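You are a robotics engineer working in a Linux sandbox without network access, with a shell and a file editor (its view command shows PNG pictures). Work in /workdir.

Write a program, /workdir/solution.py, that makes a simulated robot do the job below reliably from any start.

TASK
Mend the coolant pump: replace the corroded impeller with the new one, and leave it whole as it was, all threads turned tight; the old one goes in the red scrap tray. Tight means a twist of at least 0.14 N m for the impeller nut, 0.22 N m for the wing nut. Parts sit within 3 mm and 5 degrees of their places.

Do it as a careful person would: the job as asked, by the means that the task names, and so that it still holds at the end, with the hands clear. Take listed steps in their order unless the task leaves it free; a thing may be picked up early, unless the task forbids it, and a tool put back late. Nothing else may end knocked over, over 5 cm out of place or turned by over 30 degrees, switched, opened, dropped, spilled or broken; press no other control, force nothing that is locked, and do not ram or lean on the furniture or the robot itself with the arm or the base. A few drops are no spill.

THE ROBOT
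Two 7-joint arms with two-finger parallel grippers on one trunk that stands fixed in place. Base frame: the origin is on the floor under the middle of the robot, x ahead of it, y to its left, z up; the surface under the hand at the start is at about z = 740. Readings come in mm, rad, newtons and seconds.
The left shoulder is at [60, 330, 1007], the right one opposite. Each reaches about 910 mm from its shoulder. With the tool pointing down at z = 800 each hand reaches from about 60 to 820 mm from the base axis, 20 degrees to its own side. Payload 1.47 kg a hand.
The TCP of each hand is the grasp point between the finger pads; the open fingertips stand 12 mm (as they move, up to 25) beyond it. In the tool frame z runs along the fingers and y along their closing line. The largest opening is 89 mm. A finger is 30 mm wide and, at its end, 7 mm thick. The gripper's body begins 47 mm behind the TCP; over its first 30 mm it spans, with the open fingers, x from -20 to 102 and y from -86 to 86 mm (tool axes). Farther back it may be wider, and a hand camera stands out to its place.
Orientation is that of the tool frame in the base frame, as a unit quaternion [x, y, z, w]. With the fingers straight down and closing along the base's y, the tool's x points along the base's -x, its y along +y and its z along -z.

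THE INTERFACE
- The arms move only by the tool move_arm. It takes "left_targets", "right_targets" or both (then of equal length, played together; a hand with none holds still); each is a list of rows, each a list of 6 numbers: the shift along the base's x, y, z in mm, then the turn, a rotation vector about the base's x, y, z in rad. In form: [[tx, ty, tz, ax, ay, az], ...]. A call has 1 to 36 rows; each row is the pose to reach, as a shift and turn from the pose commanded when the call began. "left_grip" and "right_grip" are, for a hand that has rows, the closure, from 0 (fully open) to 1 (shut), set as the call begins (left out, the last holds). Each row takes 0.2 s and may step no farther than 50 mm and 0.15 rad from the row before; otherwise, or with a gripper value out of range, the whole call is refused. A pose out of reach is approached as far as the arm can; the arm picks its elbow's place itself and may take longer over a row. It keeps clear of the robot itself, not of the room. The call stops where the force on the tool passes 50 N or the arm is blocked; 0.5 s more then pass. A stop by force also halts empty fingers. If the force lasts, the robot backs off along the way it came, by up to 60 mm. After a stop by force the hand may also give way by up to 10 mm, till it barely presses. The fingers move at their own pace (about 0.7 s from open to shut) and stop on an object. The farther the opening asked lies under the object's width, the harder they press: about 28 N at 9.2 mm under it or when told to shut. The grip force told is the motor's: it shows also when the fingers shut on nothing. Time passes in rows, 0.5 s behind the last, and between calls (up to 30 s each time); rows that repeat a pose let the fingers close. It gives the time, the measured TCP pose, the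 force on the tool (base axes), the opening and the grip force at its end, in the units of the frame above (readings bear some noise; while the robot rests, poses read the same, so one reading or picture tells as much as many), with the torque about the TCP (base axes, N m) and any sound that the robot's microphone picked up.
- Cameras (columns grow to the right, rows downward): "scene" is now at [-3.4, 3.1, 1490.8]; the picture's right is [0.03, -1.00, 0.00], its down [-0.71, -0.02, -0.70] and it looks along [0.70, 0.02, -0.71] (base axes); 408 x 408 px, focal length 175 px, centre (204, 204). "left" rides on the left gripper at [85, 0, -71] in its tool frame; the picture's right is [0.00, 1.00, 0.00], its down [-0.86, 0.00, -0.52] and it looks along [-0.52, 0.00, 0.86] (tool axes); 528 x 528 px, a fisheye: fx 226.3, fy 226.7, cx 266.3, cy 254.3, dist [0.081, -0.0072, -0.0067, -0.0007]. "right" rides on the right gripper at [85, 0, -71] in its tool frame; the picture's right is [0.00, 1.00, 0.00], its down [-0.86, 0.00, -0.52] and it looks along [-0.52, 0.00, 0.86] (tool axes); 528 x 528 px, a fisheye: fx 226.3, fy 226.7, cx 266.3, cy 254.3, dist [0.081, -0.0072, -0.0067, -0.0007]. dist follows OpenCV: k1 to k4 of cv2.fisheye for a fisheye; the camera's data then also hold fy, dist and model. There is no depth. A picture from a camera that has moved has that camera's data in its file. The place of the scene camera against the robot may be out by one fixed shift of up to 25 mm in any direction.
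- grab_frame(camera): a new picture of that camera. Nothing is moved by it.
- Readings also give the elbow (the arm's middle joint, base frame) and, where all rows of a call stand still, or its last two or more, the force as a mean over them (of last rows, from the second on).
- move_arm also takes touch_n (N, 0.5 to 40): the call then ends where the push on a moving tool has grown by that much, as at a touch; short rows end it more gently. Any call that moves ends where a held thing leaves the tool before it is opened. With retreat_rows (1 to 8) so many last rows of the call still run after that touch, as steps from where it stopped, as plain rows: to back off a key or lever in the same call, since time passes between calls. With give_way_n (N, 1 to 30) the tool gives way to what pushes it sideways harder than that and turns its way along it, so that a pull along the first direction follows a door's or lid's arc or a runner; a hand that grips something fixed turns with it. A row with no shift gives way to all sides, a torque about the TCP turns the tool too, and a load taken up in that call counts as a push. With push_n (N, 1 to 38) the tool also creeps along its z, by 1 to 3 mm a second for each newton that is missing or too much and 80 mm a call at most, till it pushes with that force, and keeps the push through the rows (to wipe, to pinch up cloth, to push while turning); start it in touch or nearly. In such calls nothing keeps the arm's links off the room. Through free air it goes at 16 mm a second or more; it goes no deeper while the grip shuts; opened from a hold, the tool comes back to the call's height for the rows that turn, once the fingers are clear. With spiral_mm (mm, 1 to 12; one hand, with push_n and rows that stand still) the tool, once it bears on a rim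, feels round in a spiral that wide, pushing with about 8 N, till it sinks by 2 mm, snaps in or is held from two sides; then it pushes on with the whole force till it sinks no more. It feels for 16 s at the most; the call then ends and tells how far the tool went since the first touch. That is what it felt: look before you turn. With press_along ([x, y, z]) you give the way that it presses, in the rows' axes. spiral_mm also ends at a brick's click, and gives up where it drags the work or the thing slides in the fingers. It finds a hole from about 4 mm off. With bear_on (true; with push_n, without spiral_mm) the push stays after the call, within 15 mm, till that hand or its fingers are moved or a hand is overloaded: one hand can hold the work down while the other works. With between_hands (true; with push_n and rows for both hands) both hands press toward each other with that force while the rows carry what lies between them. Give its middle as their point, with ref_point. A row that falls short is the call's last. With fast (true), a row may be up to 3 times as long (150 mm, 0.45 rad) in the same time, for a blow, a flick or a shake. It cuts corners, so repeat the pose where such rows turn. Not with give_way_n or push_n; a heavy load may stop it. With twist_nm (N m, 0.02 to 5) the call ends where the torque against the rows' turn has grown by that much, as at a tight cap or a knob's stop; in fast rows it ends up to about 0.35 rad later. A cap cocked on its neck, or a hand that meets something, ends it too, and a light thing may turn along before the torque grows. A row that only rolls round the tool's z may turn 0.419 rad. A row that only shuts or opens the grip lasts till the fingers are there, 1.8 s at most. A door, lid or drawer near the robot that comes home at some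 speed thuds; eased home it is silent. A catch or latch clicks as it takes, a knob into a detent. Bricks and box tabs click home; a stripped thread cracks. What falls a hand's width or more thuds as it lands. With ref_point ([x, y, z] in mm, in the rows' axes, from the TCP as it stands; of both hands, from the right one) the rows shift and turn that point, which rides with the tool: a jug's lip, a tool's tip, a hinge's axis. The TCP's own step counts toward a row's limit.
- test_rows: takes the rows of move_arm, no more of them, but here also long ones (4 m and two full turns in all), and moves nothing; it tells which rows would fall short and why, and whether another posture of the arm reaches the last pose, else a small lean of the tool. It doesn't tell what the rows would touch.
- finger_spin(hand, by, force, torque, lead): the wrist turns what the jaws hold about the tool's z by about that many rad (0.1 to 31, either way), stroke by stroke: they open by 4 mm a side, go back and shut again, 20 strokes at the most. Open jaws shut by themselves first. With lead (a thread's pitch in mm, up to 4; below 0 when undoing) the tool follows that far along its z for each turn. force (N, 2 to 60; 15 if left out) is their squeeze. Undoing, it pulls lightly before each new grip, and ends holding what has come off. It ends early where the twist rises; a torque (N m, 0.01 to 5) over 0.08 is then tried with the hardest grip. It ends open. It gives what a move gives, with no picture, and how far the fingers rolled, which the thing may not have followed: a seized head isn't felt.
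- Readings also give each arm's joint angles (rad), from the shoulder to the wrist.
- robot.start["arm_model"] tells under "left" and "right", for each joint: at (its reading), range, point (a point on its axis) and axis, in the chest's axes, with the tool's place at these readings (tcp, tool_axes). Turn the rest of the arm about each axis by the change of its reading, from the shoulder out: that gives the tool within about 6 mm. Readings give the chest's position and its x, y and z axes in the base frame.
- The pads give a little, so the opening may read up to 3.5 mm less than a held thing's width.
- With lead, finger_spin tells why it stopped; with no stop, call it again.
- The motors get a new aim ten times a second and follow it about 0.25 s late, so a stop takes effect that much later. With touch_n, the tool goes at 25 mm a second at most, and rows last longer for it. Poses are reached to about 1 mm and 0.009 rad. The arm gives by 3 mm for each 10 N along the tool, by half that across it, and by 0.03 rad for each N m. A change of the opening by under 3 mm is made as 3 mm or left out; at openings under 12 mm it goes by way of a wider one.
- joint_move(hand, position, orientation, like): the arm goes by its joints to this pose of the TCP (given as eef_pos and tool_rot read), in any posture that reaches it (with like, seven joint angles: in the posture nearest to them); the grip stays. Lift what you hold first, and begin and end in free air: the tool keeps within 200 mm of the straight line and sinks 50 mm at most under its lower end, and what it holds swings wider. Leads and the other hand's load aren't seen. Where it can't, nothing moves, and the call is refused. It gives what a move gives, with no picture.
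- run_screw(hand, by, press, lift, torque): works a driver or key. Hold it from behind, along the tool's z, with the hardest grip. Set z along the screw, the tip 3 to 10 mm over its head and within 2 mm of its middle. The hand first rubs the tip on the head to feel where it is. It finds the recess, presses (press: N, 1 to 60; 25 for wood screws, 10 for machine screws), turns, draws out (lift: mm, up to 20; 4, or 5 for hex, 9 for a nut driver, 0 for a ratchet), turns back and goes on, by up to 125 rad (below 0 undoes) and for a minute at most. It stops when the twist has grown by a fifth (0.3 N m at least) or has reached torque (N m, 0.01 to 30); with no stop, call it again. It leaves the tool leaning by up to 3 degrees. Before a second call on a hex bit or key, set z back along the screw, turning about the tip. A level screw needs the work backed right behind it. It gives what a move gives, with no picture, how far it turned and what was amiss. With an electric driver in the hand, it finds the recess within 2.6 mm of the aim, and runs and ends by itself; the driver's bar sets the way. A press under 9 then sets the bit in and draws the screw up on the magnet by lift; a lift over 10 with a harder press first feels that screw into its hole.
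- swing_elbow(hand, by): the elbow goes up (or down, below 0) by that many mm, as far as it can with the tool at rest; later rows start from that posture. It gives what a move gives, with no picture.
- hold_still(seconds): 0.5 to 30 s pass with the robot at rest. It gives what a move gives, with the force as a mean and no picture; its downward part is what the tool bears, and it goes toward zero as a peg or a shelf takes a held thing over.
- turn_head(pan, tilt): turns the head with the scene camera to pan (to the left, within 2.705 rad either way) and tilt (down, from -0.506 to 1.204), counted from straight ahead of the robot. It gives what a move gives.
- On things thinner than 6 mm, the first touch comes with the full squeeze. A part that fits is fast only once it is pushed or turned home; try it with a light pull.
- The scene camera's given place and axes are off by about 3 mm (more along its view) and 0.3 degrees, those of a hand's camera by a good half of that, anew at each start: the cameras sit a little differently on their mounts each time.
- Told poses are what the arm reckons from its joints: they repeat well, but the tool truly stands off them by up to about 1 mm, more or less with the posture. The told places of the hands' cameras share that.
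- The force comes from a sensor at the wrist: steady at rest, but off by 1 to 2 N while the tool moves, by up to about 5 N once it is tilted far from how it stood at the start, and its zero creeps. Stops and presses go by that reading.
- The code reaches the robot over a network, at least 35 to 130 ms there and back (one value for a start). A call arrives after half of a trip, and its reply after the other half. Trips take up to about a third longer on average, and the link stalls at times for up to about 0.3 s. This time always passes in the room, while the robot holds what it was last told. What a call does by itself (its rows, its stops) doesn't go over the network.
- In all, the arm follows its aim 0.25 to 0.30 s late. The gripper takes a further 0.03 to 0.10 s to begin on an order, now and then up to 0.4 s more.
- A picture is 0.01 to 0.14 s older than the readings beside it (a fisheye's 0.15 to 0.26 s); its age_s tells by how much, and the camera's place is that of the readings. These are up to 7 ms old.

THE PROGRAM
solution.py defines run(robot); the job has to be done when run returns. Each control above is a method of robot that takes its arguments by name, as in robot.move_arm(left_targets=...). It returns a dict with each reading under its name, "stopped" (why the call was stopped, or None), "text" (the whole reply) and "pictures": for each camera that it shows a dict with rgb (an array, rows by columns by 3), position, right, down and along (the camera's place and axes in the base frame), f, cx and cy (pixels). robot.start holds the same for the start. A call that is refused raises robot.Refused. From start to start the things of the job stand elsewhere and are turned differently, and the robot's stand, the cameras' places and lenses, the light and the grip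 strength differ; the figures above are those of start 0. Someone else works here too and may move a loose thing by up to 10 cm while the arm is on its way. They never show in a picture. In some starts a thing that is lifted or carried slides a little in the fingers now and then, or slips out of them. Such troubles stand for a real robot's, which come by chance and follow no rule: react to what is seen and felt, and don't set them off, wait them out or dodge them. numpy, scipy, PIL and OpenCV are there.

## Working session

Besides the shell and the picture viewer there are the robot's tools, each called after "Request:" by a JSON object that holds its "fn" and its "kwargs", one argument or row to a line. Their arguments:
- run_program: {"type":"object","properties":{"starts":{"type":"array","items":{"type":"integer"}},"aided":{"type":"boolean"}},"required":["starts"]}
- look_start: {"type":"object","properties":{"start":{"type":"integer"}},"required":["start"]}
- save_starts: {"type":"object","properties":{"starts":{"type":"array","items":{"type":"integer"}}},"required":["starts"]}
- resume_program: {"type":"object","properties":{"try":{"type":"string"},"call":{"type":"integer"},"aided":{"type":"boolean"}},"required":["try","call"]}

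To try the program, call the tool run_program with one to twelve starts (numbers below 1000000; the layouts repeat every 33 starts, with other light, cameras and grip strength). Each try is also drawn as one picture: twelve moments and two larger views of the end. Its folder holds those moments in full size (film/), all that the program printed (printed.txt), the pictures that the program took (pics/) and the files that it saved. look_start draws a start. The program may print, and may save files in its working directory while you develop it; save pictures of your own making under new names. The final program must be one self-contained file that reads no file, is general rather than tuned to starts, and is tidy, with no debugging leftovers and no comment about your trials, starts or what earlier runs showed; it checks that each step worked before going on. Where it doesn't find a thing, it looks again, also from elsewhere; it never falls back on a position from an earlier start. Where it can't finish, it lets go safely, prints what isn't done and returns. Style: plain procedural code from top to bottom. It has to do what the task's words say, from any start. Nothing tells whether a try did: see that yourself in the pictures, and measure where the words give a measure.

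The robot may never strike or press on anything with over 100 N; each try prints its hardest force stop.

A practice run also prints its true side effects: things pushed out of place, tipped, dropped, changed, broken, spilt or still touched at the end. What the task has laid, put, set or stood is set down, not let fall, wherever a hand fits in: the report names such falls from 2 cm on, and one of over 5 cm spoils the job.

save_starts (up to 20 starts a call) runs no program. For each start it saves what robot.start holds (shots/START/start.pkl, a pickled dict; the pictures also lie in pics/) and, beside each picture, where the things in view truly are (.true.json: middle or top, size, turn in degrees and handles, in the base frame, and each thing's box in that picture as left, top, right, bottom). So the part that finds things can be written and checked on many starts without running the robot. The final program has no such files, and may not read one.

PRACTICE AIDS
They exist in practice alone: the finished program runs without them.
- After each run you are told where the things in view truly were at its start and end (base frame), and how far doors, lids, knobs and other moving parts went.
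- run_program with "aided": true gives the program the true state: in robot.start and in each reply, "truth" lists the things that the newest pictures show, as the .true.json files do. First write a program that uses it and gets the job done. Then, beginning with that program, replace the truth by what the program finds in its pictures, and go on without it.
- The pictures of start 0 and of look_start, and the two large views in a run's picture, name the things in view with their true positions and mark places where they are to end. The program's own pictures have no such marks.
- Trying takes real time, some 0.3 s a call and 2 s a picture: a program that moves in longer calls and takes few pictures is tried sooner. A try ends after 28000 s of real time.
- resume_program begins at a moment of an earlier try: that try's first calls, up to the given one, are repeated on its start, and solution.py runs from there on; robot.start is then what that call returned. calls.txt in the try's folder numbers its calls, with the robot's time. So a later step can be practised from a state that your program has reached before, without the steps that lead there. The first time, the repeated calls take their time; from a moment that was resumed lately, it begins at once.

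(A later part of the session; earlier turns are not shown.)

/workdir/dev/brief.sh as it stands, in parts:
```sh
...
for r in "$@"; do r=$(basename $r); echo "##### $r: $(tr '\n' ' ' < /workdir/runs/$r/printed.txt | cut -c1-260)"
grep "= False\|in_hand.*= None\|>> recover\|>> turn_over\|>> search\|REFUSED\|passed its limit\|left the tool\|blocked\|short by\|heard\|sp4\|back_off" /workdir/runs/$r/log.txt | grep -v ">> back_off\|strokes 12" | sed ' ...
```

```bash
cd /workdir && f() { grep -v "match()\|measure(\|test_rows ok\|pic \|views 1" | sed 's/ F(.*j7[-0-9.]*//; s/hand would fall short//' | cut -c1-190; }; echo 275; awk '/@@ DROP/{n++} n==5' runs/031_start275/log.txt | f | grep -v "^#.* t[0-9]" | head -20; echo 276; awk '/^#380/{f=1} f' runs/031_start276/log.txt | f | grep -v "^#.* t[0-9]" | head -16; echo 278;  awk '/@@ DROP/{n++} n==3' runs/031_start278/log.txt | f | grep -v "^#.* t[0-9]" | head -16; echo 280; awk '/@@ DONE/{n++} n==1' runs/031_start280/log.txt | grep -v "^#\|views 1" | cut -c1-150 | head -14
```

```text
275
@@ DROP second wing nut 0.7515950431642813
>> recover (left second_wing_nut)
>> find (second_wing_nut)
>> search (second_wing_nut ())
  << spot(second_wing_nut) = True (596.4 197.1) 
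  << search(second_wing_nut) = None 
#455 test_rows left : row 5, 6, 7, 8 (row 5: joint 6, 7 at its end (1 is at the shoulder); short by 2.0 mm and 0.401 rad; another posture of the arm reaches the last pose)
  << repose(second_wing_nut) = rec views 3 score 0.56 at (595.7 197.1) lean 180 yaw 1.40 
>> turn_over (second_wing_nut rec)
#460 test_rows left : row 4, 5, 6 (row 4: joint 6, 7 at its end (1 is at the shoulder); short by 1.0 mm and 0.332 rad; another posture of the arm reaches the last pose)
>> search (second_wing_nut ())
  << spot(second_wing_nut) = True (596.1 197.1) 
  << search(second_wing_nut) = None 
#472 test_rows left : row 5, 6, 7, 8 (row 5: joint 6, 7 at its end (1 is at the shoulder); short by 2.0 mm and 0.401 rad; another posture of the arm reaches the last pose)
  << repose(second_wing_nut) = rec views 3 score 0.61 at (595.4 197.1) lean 180 yaw 1.40 
>> turn_over (second_wing_nut rec)
276
>> park (left left 1.1 None)
  << free_spot(left left) = ((525.45 210.30) 2.89) 
>> set_down (left (525.4 210.3) 740.0 2.9 1.1)
#387 test_rows left : row 5 (row 5: joint 5 at its end (1 is at the shoulder); short by 15.0 mm and 0.0 rad; another posture of the arm reaches the last pose)
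  << free_spot(left left) = ((525.45 370.30) 3.23) 
>> set_down (left (525.4 370.3) 740.0 3.2 1.1)
#392 test_rows left : row 5 (row 5: joint 5 at its end (1 is at the shoulder); short by 22.0 mm and 0.0 rad; another posture of the arm reaches the last pose)
  << free_spot(left left) = ((305.45 -29.70) 2.17) 
>> set_down (left (305.4 -29.7) 740.0 2.2 1.1)
  << free_spot(left left) = ((365.45 -89.70) 2.20) 
>> set_down (left (365.4 -89.7) 740.0 2.2 1.1)
  << set_down(left) = True 
  << park(left left) = None 
@@ joints [2.464, -1.529, -1.866, 2.524, -2.904, 0.899, 1.449] [319.9, 474.9, 1004.0]
  << turn_over(second_wing_nut) = None 
>> search (second_wing_nut ())
278
@@ DROP second wing nut 0.7977759070858598
>> recover (left second_wing_nut)
>> find (second_wing_nut)
>> search (second_wing_nut ())
  << spot(second_wing_nut) = True (521.3 -156.4) T(411 14 750) y-120.0 t0 T(522 -161 748) y-2.0 t90
  << search(second_wing_nut) = None 
  << repose(second_wing_nut) = rec views 4 score 0.25 at (522.7 -164.1) lean 90 yaw 1.57 T(411 14 750) y-120.0 t0 T(522 -161 748) y-2.0 t90 cpu1.2
>> search (second_wing_nut ((521.3 -156.4)))
  << spot(second_wing_nut) = True (538.7 46.0) T(411 14 750) y-120.0 t0 T(522 -161 748) y-2.0 t90 cpu1.3
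  << search(second_wing_nut) = None  cpu1.3
  << repose(second_wing_nut) = rec views 4 score 0.20 at (546.4 51.6) lean 121 yaw 3.84 T(411 14 750) y-120.0 t0 T(522 -161 748) y-2.0 t90 cpu1.2
>> search (second_wing_nut ((521.3 -156.4) (538.7 46.0)))
  << spot(second_wing_nut) = False (538.7 46.0) T(411 14 750) y-120.0 t0 T(522 -161 748) y-2.0 t90
  << spot(second_wing_nut) = False (538.7 46.0) T(411 14 750) y-120.0 t0 T(522 -161 748) y-2.0 t90
  << spot(second_wing_nut) = False (538.7 46.0) T(411 14 750) y-120.0 t0 T(522 -161 748) y-2.0 t90
  << spot(second_wing_nut) = False (538.7 46.0) T(411 14 750) y-120.0 t0 T(522 -161 748) y-2.0 t90
280
@@ DONE first wing nut T(422 -56 750) y20.0 t0 T(525 -209 750) y117.0 t0
>> fetch (right impeller_nut)
>> find (impeller_nut ())
>> search (impeller_nut ())
  << match() = ((514.86 -91.67 0.00) 0.95) brass
  << spot(impeller_nut) = True (514.9 -91.7) T(515 -92 747) y-102.0 t180
  << search(impeller_nut) = None 
  << repose(impeller_nut) = rec views 4 score 0.66 at (514.9 -92.4) lean 0 yaw 0.17 T(515 -92 747) y-102.0 t180
  << find(impeller_nut) = None 
>> find (impeller_nut ((514.9 -92.4)))
>> search (impeller_nut ((514.9 -92.4)))
  << match() = ((312.88 -406.79 0.00) 0.00) brass
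  << spot(impeller_nut) = False (514.9 -92.4) T(515 -92 747) y-102.0 t180
  << match() = ((312.34 -276.49 0.00) 0.00) brass
```

```bash
cd /workdir && wc -l sol.py && sed -n 1,420p sol.py
```

```text
1359 sol.py
"""Mend the coolant pump: take it apart, swap the impeller and build it up again.

Lengths are in mm, angles in rad, places in the base frame. A pose of a hand is
[x, y, z, yaw, tilt]: at yaw 0 its camera is on the robot's side, and a tilt raises the camera.
"""
import re
from itertools import islice
from types import SimpleNamespace as Record

import cv2
import numpy as np
from scipy.optimize import least_squares
from scipy.spatial.transform import Rotation

PI = np.pi
TABLE = 740.0                   # height of the bench
TRAY = 744.0                    # height of the scrap tray's floor
FLANGE = 819.0                  # height of the pump's gasket
CARRY = 900.0                   # TCP height at which a held part clears the pump
HOVER = 45.0                    # height over a grip from which the hand looks and feels its way down
STUD = 60.0                     # from the pump's axis to each stud
PITCH = 1.25                    # of all three threads
FINGERTIP = 25.0                # how far the fingertips stand beyond the TCP
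FULL_GAP = 88.9
CAMERA_OUT = 85.0               # from the TCP to the hand's camera, across the tool
STRETCH = 638.0                 # longest comfortable way from shoulder to wrist
ROLL_RANGE = (0.35, 5.1)        # yaw that the wrist allows, counted towards the arm's own side
TILTS = (0.0, 0.17, 0.26, 0.35, 0.44)         # for reaching far
STEEPEST = 1.1                  # tilt at which the wrist still clears the bench
ALL_ROUND = ((PI, CAMERA_OUT), (PI / 2, 0), (3 * PI / 2, 0), (PI, 0))       # yaw and offset of four views
HUES = {'red': (-0.2, 0.13, 0.45, 0.35),      # lowest and highest hue, least saturation and red
        'brown': (0.16, 0.36, 0.35, 0.1),
        'orange': (0.36, 0.57, 0.38, 0.3),
        'brass': (0.55, 0.85, 0.24, 0.25)}

job = Record()


class Unfinished(Exception):
    """The job cannot be taken further."""


class OutOfReach(Unfinished):
    """An arm cannot get to a pose."""


class Missing(Unfinished):
    """A part is not on the bench."""


class Dropped(Exception):
    """The held part has left the fingers."""


# ---------------------------------------------------------------- geometry

def unit(angle):
    return np.array([np.cos(angle), np.sin(angle)])


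def turned(vector, angle):
    return vector[0] * unit(angle) + vector[1] * unit(angle + PI / 2)


def wrapped(angle, period=2 * PI):
    return (angle + period / 2) % period - period / 2


def distance(a, b):
    return np.linalg.norm(np.subtract(a, b), axis=-1)


def orientation(yaw, tilt):
    return Rotation.from_euler('ZY', [yaw, tilt]) * Rotation.from_quat([0, 1, 0, 0])


def circle(radius, height, sign, at=0.0):
    """Edge points (x, y, height, direction of growing brightness); sign 1 is a dark hole."""
    c, s = unit(np.arange(32) * PI / 16)
    return np.c_[at + radius * c, radius * s, np.full(32, height), sign * c, sign * s]


def drum(radius, *heights):
    return np.array([[*radius * unit(k * PI / 8), z] for k in range(16) for z in heights])


def wing_blade(side):
    corners = ((6, 1.5), (15, 8), (18, 15), (16, 20), (11, 20), (6, 10))
    return np.array([(x, side * out, z) for out, z in corners for x in (-2.25, 2.25)])


def cover_outline():
    """Edge points along the four straight sides of the cover's plate."""
    points = []
    for flip in ((1, 1), (1, -1), (-1, 1), (-1, -1)):
        normal = unit(np.arccos(28 / STUD)) * flip
        side = np.linspace(41 * normal, 13 * normal + [STUD * flip[0], 0], 10)[:-1]
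        points += [[*point, 7, *-normal] for point in side]
    return np.array(points)


COVER_OUTLINE = cover_outline()
COVER_HOLES = np.vstack([circle(4.5, 7, 1, at) for at in (-STUD, STUD)])


def make_part(name, **features):
    """A part's record.

    width: of what the fingers grip; gap: their opening to clear it; grip: TCP height over its foot;
    seat: height of its foot on the pump; entry: TCP height at which it meets its stud or shaft;
    posts: (place along its axis, radius, height) of its bulk; room: free radius it needs on the bench;
    blob: tone, edges and blur by which it is found from afar; bore: tone and edges of its hole.
    Nuts also have solids: their convex pieces; waist: the height at which they are widest;
    rests: (lean, roll) in which they can lie; snug and tight: torques.
    """
    return Record(**{'name': name, 'xy': None, 'yaw': 0.0, 'foot': TABLE, 'solids': None, 'strokes': 0, **features})


def make_parts():
    wing = dict(width=16, gap=50, grip=27, seat=826, entry=861, posts=[(0, 18, 20)], room=45,
                blob=('pale', circle(4.2, 11, 1), 0), bore=('pale', circle(4.2, 11, 1)), snug=0.12, tight=0.36,
                solids=[drum(7.8, 0, 11), drum(4.1, 0), drum(4.1, 11), wing_blade(1), wing_blade(-1)], waist=15,
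                rests=[(0, 0), (PI / 2, 0.35), (PI / 2, -0.35), (2.11, 0), (PI, 0)])
    impeller = dict(width=19, gap=36, grip=39, seat=805, entry=877, posts=[(0, 29, 13), (0, 10, 25)], room=55,
                    bore=('bright', circle(4.2, 25, 1)))
    job.wings = [make_part(f'{which} wing nut', **wing) for which in ('first', 'second')]
    job.old = make_part('corroded impeller', blob=('brown', circle(27, 6, -1), 5), **impeller)
    job.new = make_part('new impeller', blob=('orange', circle(27, 6, -1), 5), **impeller)
    job.nut = make_part('impeller nut', width=20, gap=36, grip=28, seat=830, entry=866, posts=[(0, 10, 14)], room=40,
                        blob=('brass', circle(10, 9, -1), 3), bore=('bright', circle(4.2, 14, 1)), snug=0.08, tight=0.15,
                        solids=[drum(10, 2, 14), drum(7, 0, 2), drum(4.1, 0), drum(4.1, 14)], waist=7,
                        rests=[(0, 0), (PI / 2, 0)])
    job.cover = make_part('cover', width=36, gap=56, grip=38, seat=FLANGE, entry=875, room=90,
                          posts=[(0, 18, 36), (0, 41, 7), (-30, 27, 7), (30, 27, 7), (-STUD, 13, 7), (STUD, 13, 7)],
                          blob=('pale', circle(13, 36, 1), 0), bore=('pale', circle(13, 36, 1)))
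    job.parts = [*job.wings, job.cover, job.nut, job.old, job.new]


# ---------------------------------------------------------------- readings and motion

def reading(arm, name):
    return np.array(job.reply[f'{arm.name}_{name}'], float)


def place(arm):
    return reading(arm, 'eef_pos') - arm.bias


def attitude(arm):
    return Rotation.from_quat(reading(arm, 'tool_rot'))


def heading(arm, near):
    """The measured yaw, on the turn nearest to the given one."""
    across = attitude(arm).apply([0, 1, 0])
    return near + wrapped(np.arctan2(-across[0], across[1]) - near)


def push(arm):
    """Upward force on the tool since the fingers last closed; below 0 when it pulls."""
    return reading(arm, 'ft_force')[2] - arm.idle_force


def twist(arm):
    """Torque against a tightening turn since the fingers last closed."""
    return reading(arm, 'moment')[2] - arm.idle_torque


def send(arm, rows, gap=None, **stops):
    """Play rows; tells whether a touch or a twist ended them."""
    order = {f'{arm.name}_targets': np.asarray(rows, float).tolist(), **stops}
    if gap is not None:
        order[f'{arm.name}_grip'] = 1 - gap / FULL_GAP
    job.reply = job.robot.move_arm(**order)
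    return job.reply['stopped']


def falls_short(reply):
    shortfall = re.search(r'short by ([\d.]+) mm and ([\d.]+) rad', reply['text'])
    return shortfall is not None and (float(shortfall[1]) > 2 or float(shortfall[2]) > 0.03)


def rows_to(arm, poses):
    """Rows from the present pose to these; a turn of over half a circle keeps its sense."""
    rows, back = [], orientation(*arm.pose[3:]).inv()
    for pose in poses:
        turn, roll = (orientation(*pose[3:]) * back).as_rotvec(), pose[3] - arm.pose[3]
        if abs(roll) > 2 and turn[2] * roll < 0:
            turn *= 1 - 2 * PI / np.linalg.norm(turn)
        rows.append([*map(float, np.r_[pose[:3] - arm.pose[:3], turn])])
    return rows


def move(arm, xy=None, z=None, yaw=None, tilt=None, gap=None, step=40.0, turn=0.41, rest=0, **stops):
    """Set the fingers, then go straight to a pose. Tells whether a touch or twist asked for ended it."""
    start, goal = arm.pose, arm.pose.copy()
    for where, value in ((slice(2), xy), (2, z), (3, yaw), (4, tilt)):
        if value is not None:
            goal[where] = value
    span = goal - start
    if start[4] or goal[4]:
        turn = min(turn, 0.14)
    count = int(np.ceil(max(np.linalg.norm(span[:3]) / step, np.hypot(*span[3:]) / turn)))
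    count = min(count, 33)
    shares = [0] * (gap is not None or not count) + [k / count for k in range(1, count + 1)] + [1] * rest
    why = send(arm, rows_to(arm, [start + span * k for k in shares]), gap, **stops) or ''
    arm.pose, felt = goal, 'asked' in why
    if not why and not falls_short(job.reply):
        return False
    if felt and 'touch_n' in stops:
        arm.pose[:3] = start[:3] + span[:3] * ((place(arm) - start[:3]) @ span[:3]) / (span[:3] @ span[:3])
    else:
        arm.pose[:3] = place(arm)
    if span[3]:
        arm.pose[3] = heading(arm, start[3] + span[3] / 2)
    if 'left the tool' in why:
        raise Dropped
    if not why:
        raise OutOfReach(f'the {arm.name} arm falls short')
    if not felt:
        raise Unfinished(f'the {arm.name} hand was stopped: {why}')
    return True


def settle(arm, tries=1):
    """In free air, take out what the hand stands off the pose that it is meant to have."""
    for _ in range(tries):
        shift = arm.pose[:3] - place(arm)
        lean = (orientation(*arm.pose[3:]) * attitude(arm).inv()).as_rotvec()
        if max(np.linalg.norm(shift[:2]), abs(shift[2]) / 1.5) < 0.9 and np.linalg.norm(lean) < 0.008:
            return
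        count = int(max(np.linalg.norm(shift) / 30, np.linalg.norm(lean) / 0.1)) + 1
        rows = np.linspace(0, np.r_[shift, lean], count + 1)[1:]
        send(arm, [*rows, rows[-1]])


def close(arm):
    """Shut the fingers; tells the width that they stop at."""
    arm.idle_force, arm.idle_torque = reading(arm, 'ft_force')[2], reading(arm, 'moment')[2]
    move(arm, gap=0)
    return reading(arm, 'finger_gap')


def holds(arm, part):
    return abs(reading(arm, 'finger_gap') - part.width) < 3.5


def check_load(arm):
    if reading(arm, 'finger_gap') < 2.5:
        raise Dropped


def rise(arm):
    if arm.pose[2] < CARRY - 1:
        move(arm, z=CARRY)
    if arm.pose[4] > TILTS[-1]:
        move(arm, tilt=0.0)


def route(arm, goal):
    """The corners of a way over the top of everything, turning at the end that is nearer to the robot."""
    start = np.r_[arm.pose[:2], max(arm.pose[2], CARRY), arm.pose[3:]]
    end = np.r_[goal[:2], max(goal[2], CARRY), goal[3:]]
    corner = np.r_[start[:3], end[3:]] if end[0] > start[0] else np.r_[end[:3], start[3:]]
    return [start, corner, end]


def in_reach(arm, poses):
    """Whether the arm can go through these poses, without moving it."""
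    way = [arm.pose]
    for pose in poses:
        way += [*np.linspace(way[-1], pose, int(abs(pose[3] - way[-1][3]) / 1.5) + 2)[1:]]
    return not falls_short(job.robot.test_rows(**{f'{arm.name}_targets': rows_to(arm, way)}))


def travel(arm, xy, z, yaw, tilt=0.0, gap=None):
    """Go to a pose by way of the carrying height, if the arm can get there, sink from there and rise again."""
    if job.active not in (None, arm):
        withdraw(job.active)
    job.active, goal = arm, np.r_[xy, z, yaw, tilt]
    if distance(xy, arm.pose[:2]) > 8 or np.abs(arm.pose[3:] - goal[3:]).max() > 0.15:
        corners = route(arm, goal)
        if not in_reach(arm, [*corners, goal - [0, 0, HOVER, 0, 0], corners[-1]]):
            arm.no_go.append(goal)
            raise OutOfReach(f'the {arm.name} arm does not reach far enough')
        for corner in corners:
            if distance(corner[:3], arm.pose[:3]) > 1 or np.abs(corner[3:] - arm.pose[3:]).max() > 0.01:
                move(arm, corner[:2], *corner[2:], gap=None if corner is corners[0] else gap)
                gap = gap if corner is corners[0] else None
        if distance(place(arm), arm.pose[:3]) > 4:
            settle(arm, 2)
    move(arm, xy, z, yaw, tilt, gap, rest=1)
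    settle(arm)


def withdraw(arm):
    rise(arm)
    move(arm, arm.rest[:2], arm.rest[2])
    if arm.pose[4]:
        move(arm, tilt=0.0)
    job.active = None


def make_arm(name, side):
    """Bring an arm to its resting place, with the wrist in the middle of its range."""
    arm = Record(name=name, side=side, shoulder=np.array([60, 330 * side, 1007.0]), bias=np.zeros(3), held=None,
                 rest=np.array([330, 380 * side, 1030.0]), idle_force=0.0, idle_torque=0.0, calibrated=False,
                 no_go=[])
    start = job.robot.start
    camera, to_tool = start['pictures'][name], Rotation.from_quat(start[f'{name}_tool_rot']).inv()
    arm.lens = to_tool.apply(np.subtract(camera['position'], start[f'{name}_eef_pos']))
    arm.lens_axes = to_tool.apply([camera[axis] for axis in ('right', 'down', 'along')])
    try:
        job.reply = job.robot.joint_move(hand=name, position=arm.rest.tolist(),
                                         orientation=orientation(PI, 0).as_quat().tolist(),
                                         like=[0.2, -0.6, -0.3, 2.3, -0.2, 1.5, 0.0])
    except job.robot.Refused:
        pass
    arm.pose = np.r_[place(arm), heading(arm, side * (PI + reading(arm, 'joint angles')[6])), 0.0]
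    move(arm, arm.rest[:2], arm.rest[2], side * PI, gap=FULL_GAP)
    return arm


# ---------------------------------------------------------------- pictures

def look(arm):
    """A picture of the hand's camera, placed by the tool's pose, with the bench's grey scaled to 1."""
    view = Record(**job.robot.grab_frame(camera=arm.name)['pictures'][arm.name], tones={})
    view.position, view.axes = place(arm) + attitude(arm).apply(arm.lens), attitude(arm).apply(arm.lens_axes)
    rgb = cv2.GaussianBlur(np.asarray(view.rgb, 'f4'), (0, 0), 0.6)
    pixels = rgb[60:270:3, 100:430:3].reshape(-1, 3)
    grey = pixels[(np.ptp(pixels, axis=1) < 0.25 * pixels.max(1)) & (pixels.max(1) > 40)]
    view.rgb = rgb / np.median(grey if len(grey) > 200 else pixels + 1, axis=0)
    return view


def tone(view, name):
    """The picture as one channel: its darkest, its brightest, or a mask of one colour."""
    if name not in view.tones:
        if name in HUES:
            r, g, b = cv2.split(cv2.GaussianBlur(view.rgb, (0, 0), 0.9))
            low, high, saturation, red = HUES[name]
            hue = (g - b) / (np.abs(r - b) + 0.02)
            mask = (low < hue) & (hue < high) & (r - b > saturation * (r + 0.05)) & (r > red)
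            view.tones[name] = cv2.GaussianBlur(mask.astype('f4'), (0, 0), 1.2)
        else:
            view.tones[name] = view.rgb.min(2) if name == 'pale' else view.rgb.max(2)
    return view.tones[name]


def project(view, points):
    x, y, z = np.moveaxis((points - view.position) @ view.axes.T, -1, 0)
    r = np.hypot(x, y) + 1e-9
    angle = np.arctan2(r, z)
    scale = angle * np.polyval([*view.dist[::-1], 1], angle * angle) / r
    return (view.cx + view.f * scale * x).astype('f4'), (view.cy + view.fy * scale * y).astype('f4')


def sample(view, name, points):
    return cv2.remap(tone(view, name), *project(view, points), cv2.INTER_LINEAR)


def at_height(xy, z):
    return np.concatenate([xy, np.broadcast_to(z, xy.shape[:-1])[..., None]], axis=-1)


def contrast(view, name, edges, poses, z, blur):
    """How well each pose (x, y, yaw) of a set of edges fits the picture, from -1 to 1."""
    scores = []
    for some in np.array_split(poses, len(poses) // 4000 + 1):
        c, s = unit(some[:, 2:])
        sides = []
        for shift in (blur, -blur):
            x, y = (edges[:, :2] + shift * edges[:, 3:]).T
            xy = some[:, None, :2] + np.dstack([c * x - s * y, s * x + c * y])
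            sides.append(sample(view, name, at_height(xy, z + edges[:, 2])))
        if name in HUES:
            scores.append((sides[0] - sides[1]).mean(1))
        else:
            scores.append(((sides[0] - sides[1]) / (sides[0] + sides[1] + 0.08)).mean(1))
    return np.concatenate(scores)


def match(view, name, edges, pose, z, reach, swing=0.0, blur=0.0, allowed=None):
    """The best pose of a set of edges within reach and swing of a guess, and its score."""
    size = np.abs(edges[:, :2]).max()
    pixel = distance([*pose[:2], z + edges[:, 2].max()], view.position) / view.f
    blur = step = max(blur, 1.2 * pixel, 1.0)
    while step > 0.15:
        n, m = int(np.ceil(reach / step)), int(np.ceil(swing * size / step))
        poses = pose + np.mgrid[-n:n + 1, -n:n + 1, -m:m + 1].reshape(3, -1).T * [step, step, step / size]
        if allowed:
            poses = poses[allowed(poses[:, :2])]
            if not len(poses):
                return pose, -1.0
        scores = contrast(view, name, edges, poses, z, blur)
        pose = poses[scores.argmax()]
        reach, swing, step = min(reach, step), min(swing, step / size), step / 3
    return pose, scores.max()


def refine(view, name, edges, pose, z):
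    """Fit a pose to the steepest slopes across a set of edges, to a fraction of a pixel."""
    pose, across = np.array(pose), np.linspace(-1.8, 1.8, 37)
    size = np.abs(edges[:, :2]).max()
    lever = (edges[:, 0] * edges[:, 4] - edges[:, 1] * edges[:, 3]) / size
    for _ in range(3):
        points, normals = (np.array([turned(v, pose[2]) for v in edges[:, k:k + 2]]) for k in (0, 3))
        lines = pose[:2] + points[:, None] + normals[:, None] * across[:, None]
        slope = np.gradient(sample(view, name, at_height(lines, z + edges[:, 2:3])), axis=1)
        peak = slope.max(1)
        weight = np.clip(slope - peak[:, None] / 2, 0, None) + 1e-9
        found = weight @ across / weight.sum(1)
        sharp = peak > max(0.35 * np.median(peak), 0)
        model = np.c_[normals, lever, np.ones(len(edges))][sharp]
        fit = least_squares(lambda x: np.r_[model @ x - found[sharp], x * [0.02, 0.02, 0.02, 0.3]],
                            np.zeros(4), loss='cauchy', f_scale=0.2)
        pose += fit.x[:3] / [1, 1, size]
    return pose
```

```bash
cd /workdir && sed -n 420,860p sol.py
```

```text
def far_side(view, edges, pose):
    """Those edges of a hole that do not face the camera: seen aslant, the near ones are hidden or faint."""
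    towards = turned(view.position[:2] - pose[:2], -pose[2])
    return edges[edges[:, 3:] @ towards < 0.4 * max(np.linalg.norm(towards), 60)]


def measure(view, part, xy, foot, reach, yaw=0.0, least=0.22):
    """The pose (x, y, yaw) of an upright part's bore near a guess, or None."""
    (name, edges), pose = part.bore, np.r_[xy, yaw]
    if part in job.wings:
        edges = far_side(view, edges, pose)
    pose, score = match(view, name, edges, pose, foot, reach)
    if score < least:
        return None
    return refine(view, name, edges, pose, foot)


def cover_plate(view, pose, foot, swing, edges):
    """The pose of the cover's plate by its holes or its outline, nearest to a guess; None if it does not show."""
    found, _ = match(view, 'pale', edges, pose, foot, 0, swing)
    if edges is COVER_HOLES:
        edges = far_side(view, edges, found)
    found, score = match(view, 'pale', edges, found, foot, 2, 0.03)
    if score < 0.1:
        return None
    found = refine(view, 'pale', edges, found, foot)
    return np.r_[found[:2], pose[2] + wrapped(found[2] - pose[2], PI)]


def from_above(view, xy, count, pixel, z):
    """A grid round xy at height z, and the logarithm of the picture's brightness on it."""
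    grid = xy + pixel * np.dstack(np.meshgrid(*[np.arange(-count, count + 1)] * 2))
    return grid, np.log(sample(view, 'pale', at_height(grid, z)) + 0.1)


def edge_field(image, floor):
    """The direction of the edges in an image, whichever side of them is brighter."""
    slope = cv2.Sobel(image, -1, 1, 0) + 1j * cv2.Sobel(image, -1, 0, 1)
    field = slope ** 2 / (np.abs(slope) ** 2 + floor ** 2)
    return np.dstack([field.real, field.imag]).astype('f4')


def sketch(view, solids, xy, count, pixel):
    """The edges that solids show to the camera, drawn on a grid round xy on the bench."""
    image = np.zeros((2 * count + 1,) * 2, 'u1')
    far_first = sorted(solids, key=lambda solid: -distance(solid.mean(0), view.position))
    for solid, grey in zip(far_first, (255, 90, 170, 250, 130)):
        rays = solid - view.position
        flat = view.position[:2] + rays[:, :2] * (TABLE - view.position[2]) / rays[:, 2:]
        corners = (16 * ((flat - xy) / pixel + count)).astype('i4')
        cv2.fillConvexPoly(image, cv2.convexHull(corners), grey, cv2.LINE_AA, 4)
    field = edge_field(cv2.GaussianBlur(image / np.float32(255), (0, 0), 0.7), 1.0)
    return field / np.linalg.norm(field, axis=2).sum()


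def repose(views, nut, xy, reach):
    """How a nut near xy most likely lies: the place of its waist, its lean and the yaw of a hand that would right it."""
    pixel, size, count = 0.7, 45, int(reach / 0.7)
    fields = [edge_field(from_above(view, xy, size + count, pixel, TABLE)[1], 0.25) for view in views]
    best = Record(score=-1.0)
    for lean, roll in nut.rests:
        for yaw in np.arange(36 if lean else 18) * PI / 18:
            turn = Rotation.from_euler('ZYZ', [yaw, -lean, roll])
            solids = [turn.apply(solid - [0, 0, nut.waist]) for solid in nut.solids]
            solids = [solid + [*xy, TABLE - np.vstack(solids)[:, 2].min()] for solid in solids]
            scores = np.mean([cv2.matchTemplate(field, sketch(view, solids, xy, size, pixel), cv2.TM_CCORR)
                              for view, field in zip(views, fields)], axis=0)
            _, score, _, at = cv2.minMaxLoc(scores)
            if score > best.score:
                best = Record(score=score, xy=xy + pixel * (np.array(at) - count), lean=lean, yaw=yaw)
    return best


def in_plain_view(view, points):
    """Which points the hand's own fingers and the picture's rim leave in view."""
    u, v = project(view, points)
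    return (v < 272) & (np.hypot(u - view.cx, v - view.cy) < 240)


def behind_pump(view, points, margin):
    """Which points are hidden by the pump's flange or outlet."""
    hidden = np.zeros(points.shape[:-1], bool)
    for x, y, radius, top in pump_posts():
        if top > FLANGE - 5:
            share = (FLANGE - 3 - view.position[2]) / (points[..., 2:] - view.position[2])
            hidden |= distance(view.position[:2] + share * (points - view.position)[..., :2], [x, y]) < radius + margin
    return hidden


def spot_wing(view, part, allowed):
    """Find a wing nut, upright or not, among the specks of a picture."""
    grid, image = from_above(view, view.position[:2], 160, 1.5, TABLE + 8)
    detail = cv2.GaussianBlur(np.abs(image - cv2.GaussianBlur(image, (0, 0), 1.5)), (0, 0), 5)
    specks = grid[(detail == cv2.dilate(detail, np.ones((11, 11)))) & (detail > 0.03)]
    specks = [xy for xy in specks[allowed(specks)] if depth_in_tray(xy) < -18 and xy[0] > job.pump.xy[0] - 365
              and np.abs(turned(xy - job.pump.xy, -job.pump.yaw)).max() > 62]
    specks = sorted(specks, key=lambda xy: distance(xy, part.xy))[:10]
    best = max((repose([view], part, xy, 10) for xy in specks), key=lambda lie: lie.score, default=None)
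    if best is None or best.score < 0.28:
        return False
    part.xy = best.xy
    return True


def spot(view, part, ruled_out=()):
    """Look for a part anywhere on the bench in a picture and note its place; tells whether it shows."""
    name, edges, blur = part.blob
    taken = [(xy, 20) for xy in ruled_out]
    if name == 'pale':
        taken += [(other.xy + at * unit(other.yaw), radius + 4) for other in job.parts
                  if other is not part and other.xy is not None for at, radius, _ in other.posts]

    def allowed(xy):
        points = at_height(xy, part.foot + edges[0, 2])
        good = in_plain_view(view, points) & (xy[:, 0] < job.back) & (np.abs(xy[:, 1]) < 560)
        if job.pump is not None:
            good &= ~behind_pump(view, points, 3)
        for centre, radius in taken:
            good &= distance(xy, centre) > radius
        return good

    if part in job.wings:
        return spot_wing(view, part, allowed)
    reach = min(1.1 * (view.position[2] - part.foot), 420)
    for _ in range(8):
        pose, score = match(view, name, edges, np.r_[view.position[:2], 0], part.foot, reach, 0, blur, allowed)
        if score < (0.2 if part is job.cover else 0.3):
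            break
        found = np.r_[pose[:2], part.yaw]
        if part is job.cover:
            found = cover_plate(view, found, part.foot, PI / 2, COVER_OUTLINE)
        if found is not None:
            part.xy, part.yaw = pose[:2], found[2]
            return True
        taken.append((pose[:2], 12))
    return False


def spot_tray(view):
    """Look for the red tray and note its outline; tells whether most of it shows."""
    grid = view.position[:2] + 2.0 * np.dstack(np.meshgrid(*[np.arange(-230, 231)] * 2))
    points = at_height(grid, TABLE + 15)
    red = (sample(view, 'red', points) > 0.5) & ~behind_pump(view, points, 5) & (grid[..., 0] < job.back + 80)
    red = cv2.morphologyEx(red.astype('u1'), cv2.MORPH_OPEN, np.ones((3, 3)))
    _, labels, stats, _ = cv2.connectedComponentsWithStats(cv2.dilate(red, np.ones((7, 7))))
    if len(stats) < 2:
        return False
    patch = (labels == 1 + stats[1:, cv2.CC_STAT_AREA].argmax()) & (red > 0)
    outline = cv2.convexHull(grid[patch].astype('f4'))
    if not 9000 < cv2.contourArea(outline) < 22000:
        return False
    job.tray = Record(outline=outline, xy=np.array(cv2.minAreaRect(outline)[0]))
    return True


def depth_in_tray(xy):
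    return cv2.pointPolygonTest(job.tray.outline, (float(xy[0]), float(xy[1])), True)


def nearest_arm(xy):
    return min(job.arms, key=lambda arm: distance(xy, arm.shoulder[:2]) - 120 * (arm is job.active))


def lookouts(near=None):
    """Pictures of the bench from ever other places, beginning over a point of interest."""
    stations = [] if near is None else [(near + d, 950) for d in ((0, 0), (0, 130), (0, -130), (-130, 0))]
    stations += [((600, 0), 1080)] + [((x, y), 950) for x in (660, 440) for y in (-280, 0, 280)]
    for (x, y), z in stations:
        xy = np.array([min(x, job.back - 50) - CAMERA_OUT, y], float)
        arm = nearest_arm(xy)
        xy = within_reach(arm, xy, z)
        xy[0] = max(xy[0], 250)
        try:
            travel(arm, xy, z, arm.side * PI)
        except OutOfReach:
            continue
        yield look(arm)


def views_round(xy):
    """Pictures of one place from all sides."""
    arm, views = nearest_arm(xy), []
    for roll, back in ALL_ROUND:
        yaw = arm.side * roll
        try:
            travel(arm, within_reach(arm, xy + back * unit(yaw), CARRY), CARRY, yaw, gap=FULL_GAP)
        except OutOfReach:
            continue
        views.append(look(arm))
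    if not views:
        raise OutOfReach('no hand gets near enough to look')
    return views


def search(part, ruled_out=()):
    if not any(spot(view, part, ruled_out) for view in lookouts(part.xy)):
        raise Missing(f'the {part.name} is nowhere to be seen')


def search_tray():
    if not any(spot_tray(view) for view in lookouts(job.tray and job.tray.xy)):
        raise Unfinished('the scrap tray is nowhere to be seen')


# ---------------------------------------------------------------- reach and clearance

def stretch(arm, xy, z, yaw, tilt):
    """The way from shoulder to wrist at a pose."""
    axis = orientation(yaw, tilt).apply([0, 0, 1])
    out = np.r_[xy, z] - 247 * axis - arm.shoulder
    along = out @ axis
    return np.hypot(along, np.linalg.norm(out - along * axis) - 76)


def within_reach(arm, xy, z):
    """The place nearest to xy at which the hand can stand upright."""
    while stretch(arm, xy, z, 0, 0) > STRETCH:
        xy = xy + 0.01 * (arm.shoulder[:2] - xy)
    return xy


def pump_posts():
    """The pump's fixed bulk as upright cylinders (x, y, radius, top)."""
    if job.pump is None:
        return []
    posts = [(0, 0, 41, FLANGE), (0, 0, 5, 839)]
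    for s in (-1, 1):
        posts += [(30 * s, 0, 27, FLANGE), (STUD * s, 0, 13, FLANGE), (STUD * s, 0, 5, 839),
                  (15 * s, -38, 17, 805), (46 * s, 46, 14, 754), (46 * s, -46, 14, 754)]
    posts += [(19, out, 13, 822) for out in (45, 60, 75)]
    return [(*job.pump.xy + turned(post, job.pump.yaw), *post[2:]) for post in posts]


def obstacles(but):
    posts = pump_posts()
    for part in job.parts:
        if part is not but and part.xy is not None:
            posts += [(*part.xy + at * unit(part.yaw), radius, part.foot + top) for at, radius, top in part.posts]
    corners = cv2.boxPoints(cv2.minAreaRect(job.tray.outline))
    for a, b in zip(corners, np.roll(corners, 1, axis=0)):
        posts += [(*point, 3, TABLE + 25) for point in np.linspace(a, b, 10)]
    return np.array(posts)


def hand_points(gap):
    """Points on the fingers, the gripper's body and the wrist, in the tool frame; the camera's are the last."""
    points = [(x, s * (gap / 2 + out), z) for x in (-15, 0, 15) for s in (-1, 1)
              for out, z in ((0, FINGERTIP), (8, FINGERTIP), (17, 0), (30, -20), (42, -35))]
    points += [(x, y, -47) for x in np.linspace(-20, 102, 9) for y in np.linspace(-86, 86, 13)]
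    points += [(x, y, z) for x, z in ((0, -77), (-45, -77), (-60, -160), (-130, -247)) for y in (-45, 0, 45)]
    points += [(102, y, -47) for y in (-20, 20)]
    return np.array(points, float)


def stance(arm, part, xy, foot, tilts=(0.0,), yaws=None):
    """The best (cost, yaw, tilt) for having a part in the fingers at a place, or None if there is none."""
    if yaws is None:
        yaws = arm.side * np.arange(*ROLL_RANGE, 0.13)
    z, posts, hand, choices = foot + part.grip, obstacles(part), hand_points(part.gap), []
    for tilt in tilts:
        for yaw in yaws:
            length = max(stretch(arm, xy, height, yaw, tilt) for height in (z, CARRY))
            if length > STRETCH or not ROLL_RANGE[0] <= arm.side * yaw <= ROLL_RANGE[1]:
                continue
            if any(distance(xy, pose[:2]) < 50 and abs(yaw - pose[3]) < 1 and tilt == pose[4] for pose in arm.no_go):
                continue
            points = np.r_[xy, z] + orientation(yaw, tilt).apply(hand)
            clear = np.maximum(distance(points[:, None, :2], posts[:, :2]) - posts[:, 2],
                               2 * (points[:, 2:] - posts[:, 3])).min()
            if clear > 4:
                beyond = max(points[-2:, 0].max() - max(job.back - 20, xy[0] + 40), 0)
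                cost = 3 * max(20 - clear, 0) + beyond + 120 * tilt + 0.5 * max(length - STRETCH + 15, 0)
                if part in job.wings and part.xy is not None:
                    cost += 40 * abs(wrapped(yaw - part.yaw, PI))
                choices.append((cost + 2 * abs(yaw - arm.pose[3]), yaw, tilt))
    return min(choices, default=None)


def parking_yaws(arm, xy, tilt):
    """The cover is put down across the bench; a steeply tilted hand has to point away from its shoulder."""
    if tilt > TILTS[-1]:
        out = xy - arm.shoulder[:2]
        return [arm.side * PI + np.arctan2(out[1], out[0])] if np.linalg.norm(out) > 430 else []
    return arm.side * PI + np.linspace(-0.6, 0.6, 5) if arm.held is job.cover else None


def free_spot(arm, taker, tilt, refused):
    """A clear place in front of the pump, and a yaw, at which this arm can put its part for the taker to fetch."""
    part = arm.held
    others = [(p.xy, p.room) for p in job.parts if p is not part and p.xy is not None and p.foot < TABLE + 10]
    others += [(job.tray.xy, 105), (job.pump.xy, 125)] + [(xy, 20) for xy in refused]
    spots = job.pump.xy + np.mgrid[-280:-59:20, -400:401:20].reshape(2, -1).T
    spots = spots[(spots[:, 1] * arm.side > -170) & (spots[:, 1] * taker.side > -170)]
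    spots = spots[np.argsort(distance(spots, job.pump.xy + [-120, 100 * taker.side]))]
    space = np.min([distance(spots, centre) / (room + part.room) for centre, room in others], axis=0)
    for least in (1, 0.85, 0.72):
        for xy in spots[space > least]:
            choice = stance(arm, part, xy, TABLE, [tilt], parking_yaws(arm, xy, tilt))
            if choice and choice[0] < 15 / least ** 2 + 120 * tilt:
                if stretch(taker, xy, CARRY, 0, 0) < STRETCH - 40 * least:
                    return xy, choice[1]
    raise Unfinished(f'there is no room to put down the {part.name}')


# ---------------------------------------------------------------- handling parts on the bench

def take(arm, part):
    arm.held, part.xy = part, None
    part.grip_yaw = part.yaw - arm.pose[3]


def let_go(arm, foot):
    part, arm.held = arm.held, None
    part.xy, part.yaw, part.foot = arm.pose[:2].copy(), arm.pose[3] + part.grip_yaw, foot
    move(arm, gap=part.gap)


def set_down(arm, xy, foot, yaw, tilt):
    """Lower the held part till it stands and let go; keeps it if it meets nothing at that height."""
    z = foot + arm.held.grip
    if tilt > TILTS[-1]:
        travel(arm, xy, CARRY, yaw)
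    travel(arm, xy, z + HOVER, yaw, tilt)
    check_load(arm)
    if move(arm, z=z + 18, step=5, touch_n=4) or not move(arm, z=z - 7, step=2, touch_n=3):
        return False
    let_go(arm, foot)
    move(arm, z=z + HOVER)
    return True


def park(arm, taker, tilt=None, yaw=None):
    """Put the held part on the bench, within the taker's reach."""
    part, tilt, refused = arm.held, arm.pose[4] if tilt is None else tilt, []
    for _ in range(8):
        xy, easy_yaw = free_spot(arm, taker, tilt, refused)
        try:
            if set_down(arm, xy, TABLE, easy_yaw if yaw is None else yaw, tilt):
                return
        except Dropped:
            return recover(arm, part)
        except OutOfReach:
            if arm.held is None:
                return
        refused.append(xy)
    raise Unfinished(f'the {part.name} cannot be put down')


def turn_over(nut, lie):
    """Grip a fallen nut by its waist and lay it down tilted towards upright, or else so that it can be next time."""
    for yaws in (lie.yaw + np.arange(-2, 2) * 2 * PI, lie.yaw + np.arange(-2, 2) * 2 * PI + PI, None):
        options = [(stance(a, nut, lie.xy, TABLE, yaws=yaws), a) for a in job.arms]
        options = [option for option in options if option[0]]
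        if options:
            break
    else:
        raise Unfinished(f'the {nut.name} lies where no hand gets at it')
    (_, yaw, _), arm = min(options, key=lambda option: option[0][0] - 20 * (option[1] is job.active))
    travel(arm, lie.xy, TABLE + nut.grip + HOVER, yaw, gap=nut.gap - 2)
    move(arm, z=TABLE + nut.grip + 2, step=5, touch_n=4) or move(arm, z=TABLE + 15, step=1.5, touch_n=3)
    move(arm, z=arm.pose[2] + 2)
    if arm.pose[2] > TABLE + nut.grip + 3 or close(arm) < 8:
        move(arm, z=CARRY, gap=nut.gap)
        return
    take(arm, nut)
    off = wrapped(lie.yaw - yaw)
    if abs(off) < 0.2:
        park(arm, arm, lie.lean - PI / 2 if PI / 2 < lie.lean < PI else STEEPEST)
    else:
        park(arm, arm, 0.0, arm.side * PI - np.clip(off, -PI / 2, PI / 2))
    rise(arm)


def find(part, ruled_out=()):
    """Search the bench for a part that is not where it was left; a nut that has fallen over is stood up again."""
    ruled_out = list(ruled_out)
    for _ in range(14):
        part.foot = TABLE
        search(part, ruled_out)
        if depth_in_tray(part.xy) > 0:
            part.foot = TRAY
        if part.solids is None:
            return
        lie = repose(views_round(part.xy), part, part.xy, 16)
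        if lie.score < 0.28:
            ruled_out.append(part.xy)
            continue
        part.xy, part.yaw = lie.xy, lie.yaw + PI / 2
        if not lie.lean:
            return
        try:
            turn_over(part, lie)
        except OutOfReach:
            pass
    raise Unfinished(f'the {part.name} cannot be stood up again')


def recover(arm, part):
    """After a slip, get the part to stand on the bench; if it is not there, it may be back on its stud or shaft."""
    print(f'The {part.name} slipped out of the fingers.')
    arm.held, part.xy = None, arm.pose[:2].copy()
    move(arm, gap=part.gap)
    rise(arm)
    try:
        find(part)
    except Missing:
        put_aside(part)


def in_hand(arm):
    """Where the held part sits against the TCP: (x, y) along the hand's yaw, and its turn; None if it is askew."""
    part, view, tcp, yaw = arm.held, look(arm), place(arm), heading(arm, arm.pose[3])
    foot = tcp[2] - part.grip
    bore = pose = measure(view, part, tcp[:2], foot, 7, yaw + part.grip_yaw, 0.1)
    if bore is not None and part is job.cover:
        pose = cover_plate(view, bore, foot, 0.15, COVER_HOLES)
    if pose is None or max(distance(pose[:2], tcp[:2]), distance(pose[:2], bore[:2])) > 2.6:
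        return None
    return np.r_[turned(pose[:2] - tcp[:2], -yaw), pose[2] - yaw]


def inspect(view, part):
    """Correct a part's place from close by; tells whether it stands about where it was thought to."""
    name, edges, blur = part.blob
    xy, reach = part.xy, 14
    if name in HUES:
        pose, score = match(view, name, edges, np.r_[xy, 0], part.foot, 20, 0, blur)
        if score < 0.25:
            return False
        xy, reach = pose[:2], 7
    pose = measure(view, part, xy, part.foot, reach, part.yaw)
    if pose is None:
        return False
    if part is job.cover:
        plate = cover_plate(view, pose, part.foot, PI / 2, COVER_HOLES)
        if plate is None:
            return False
        part.yaw = plate[2]
    part.xy = pose[:2]
```

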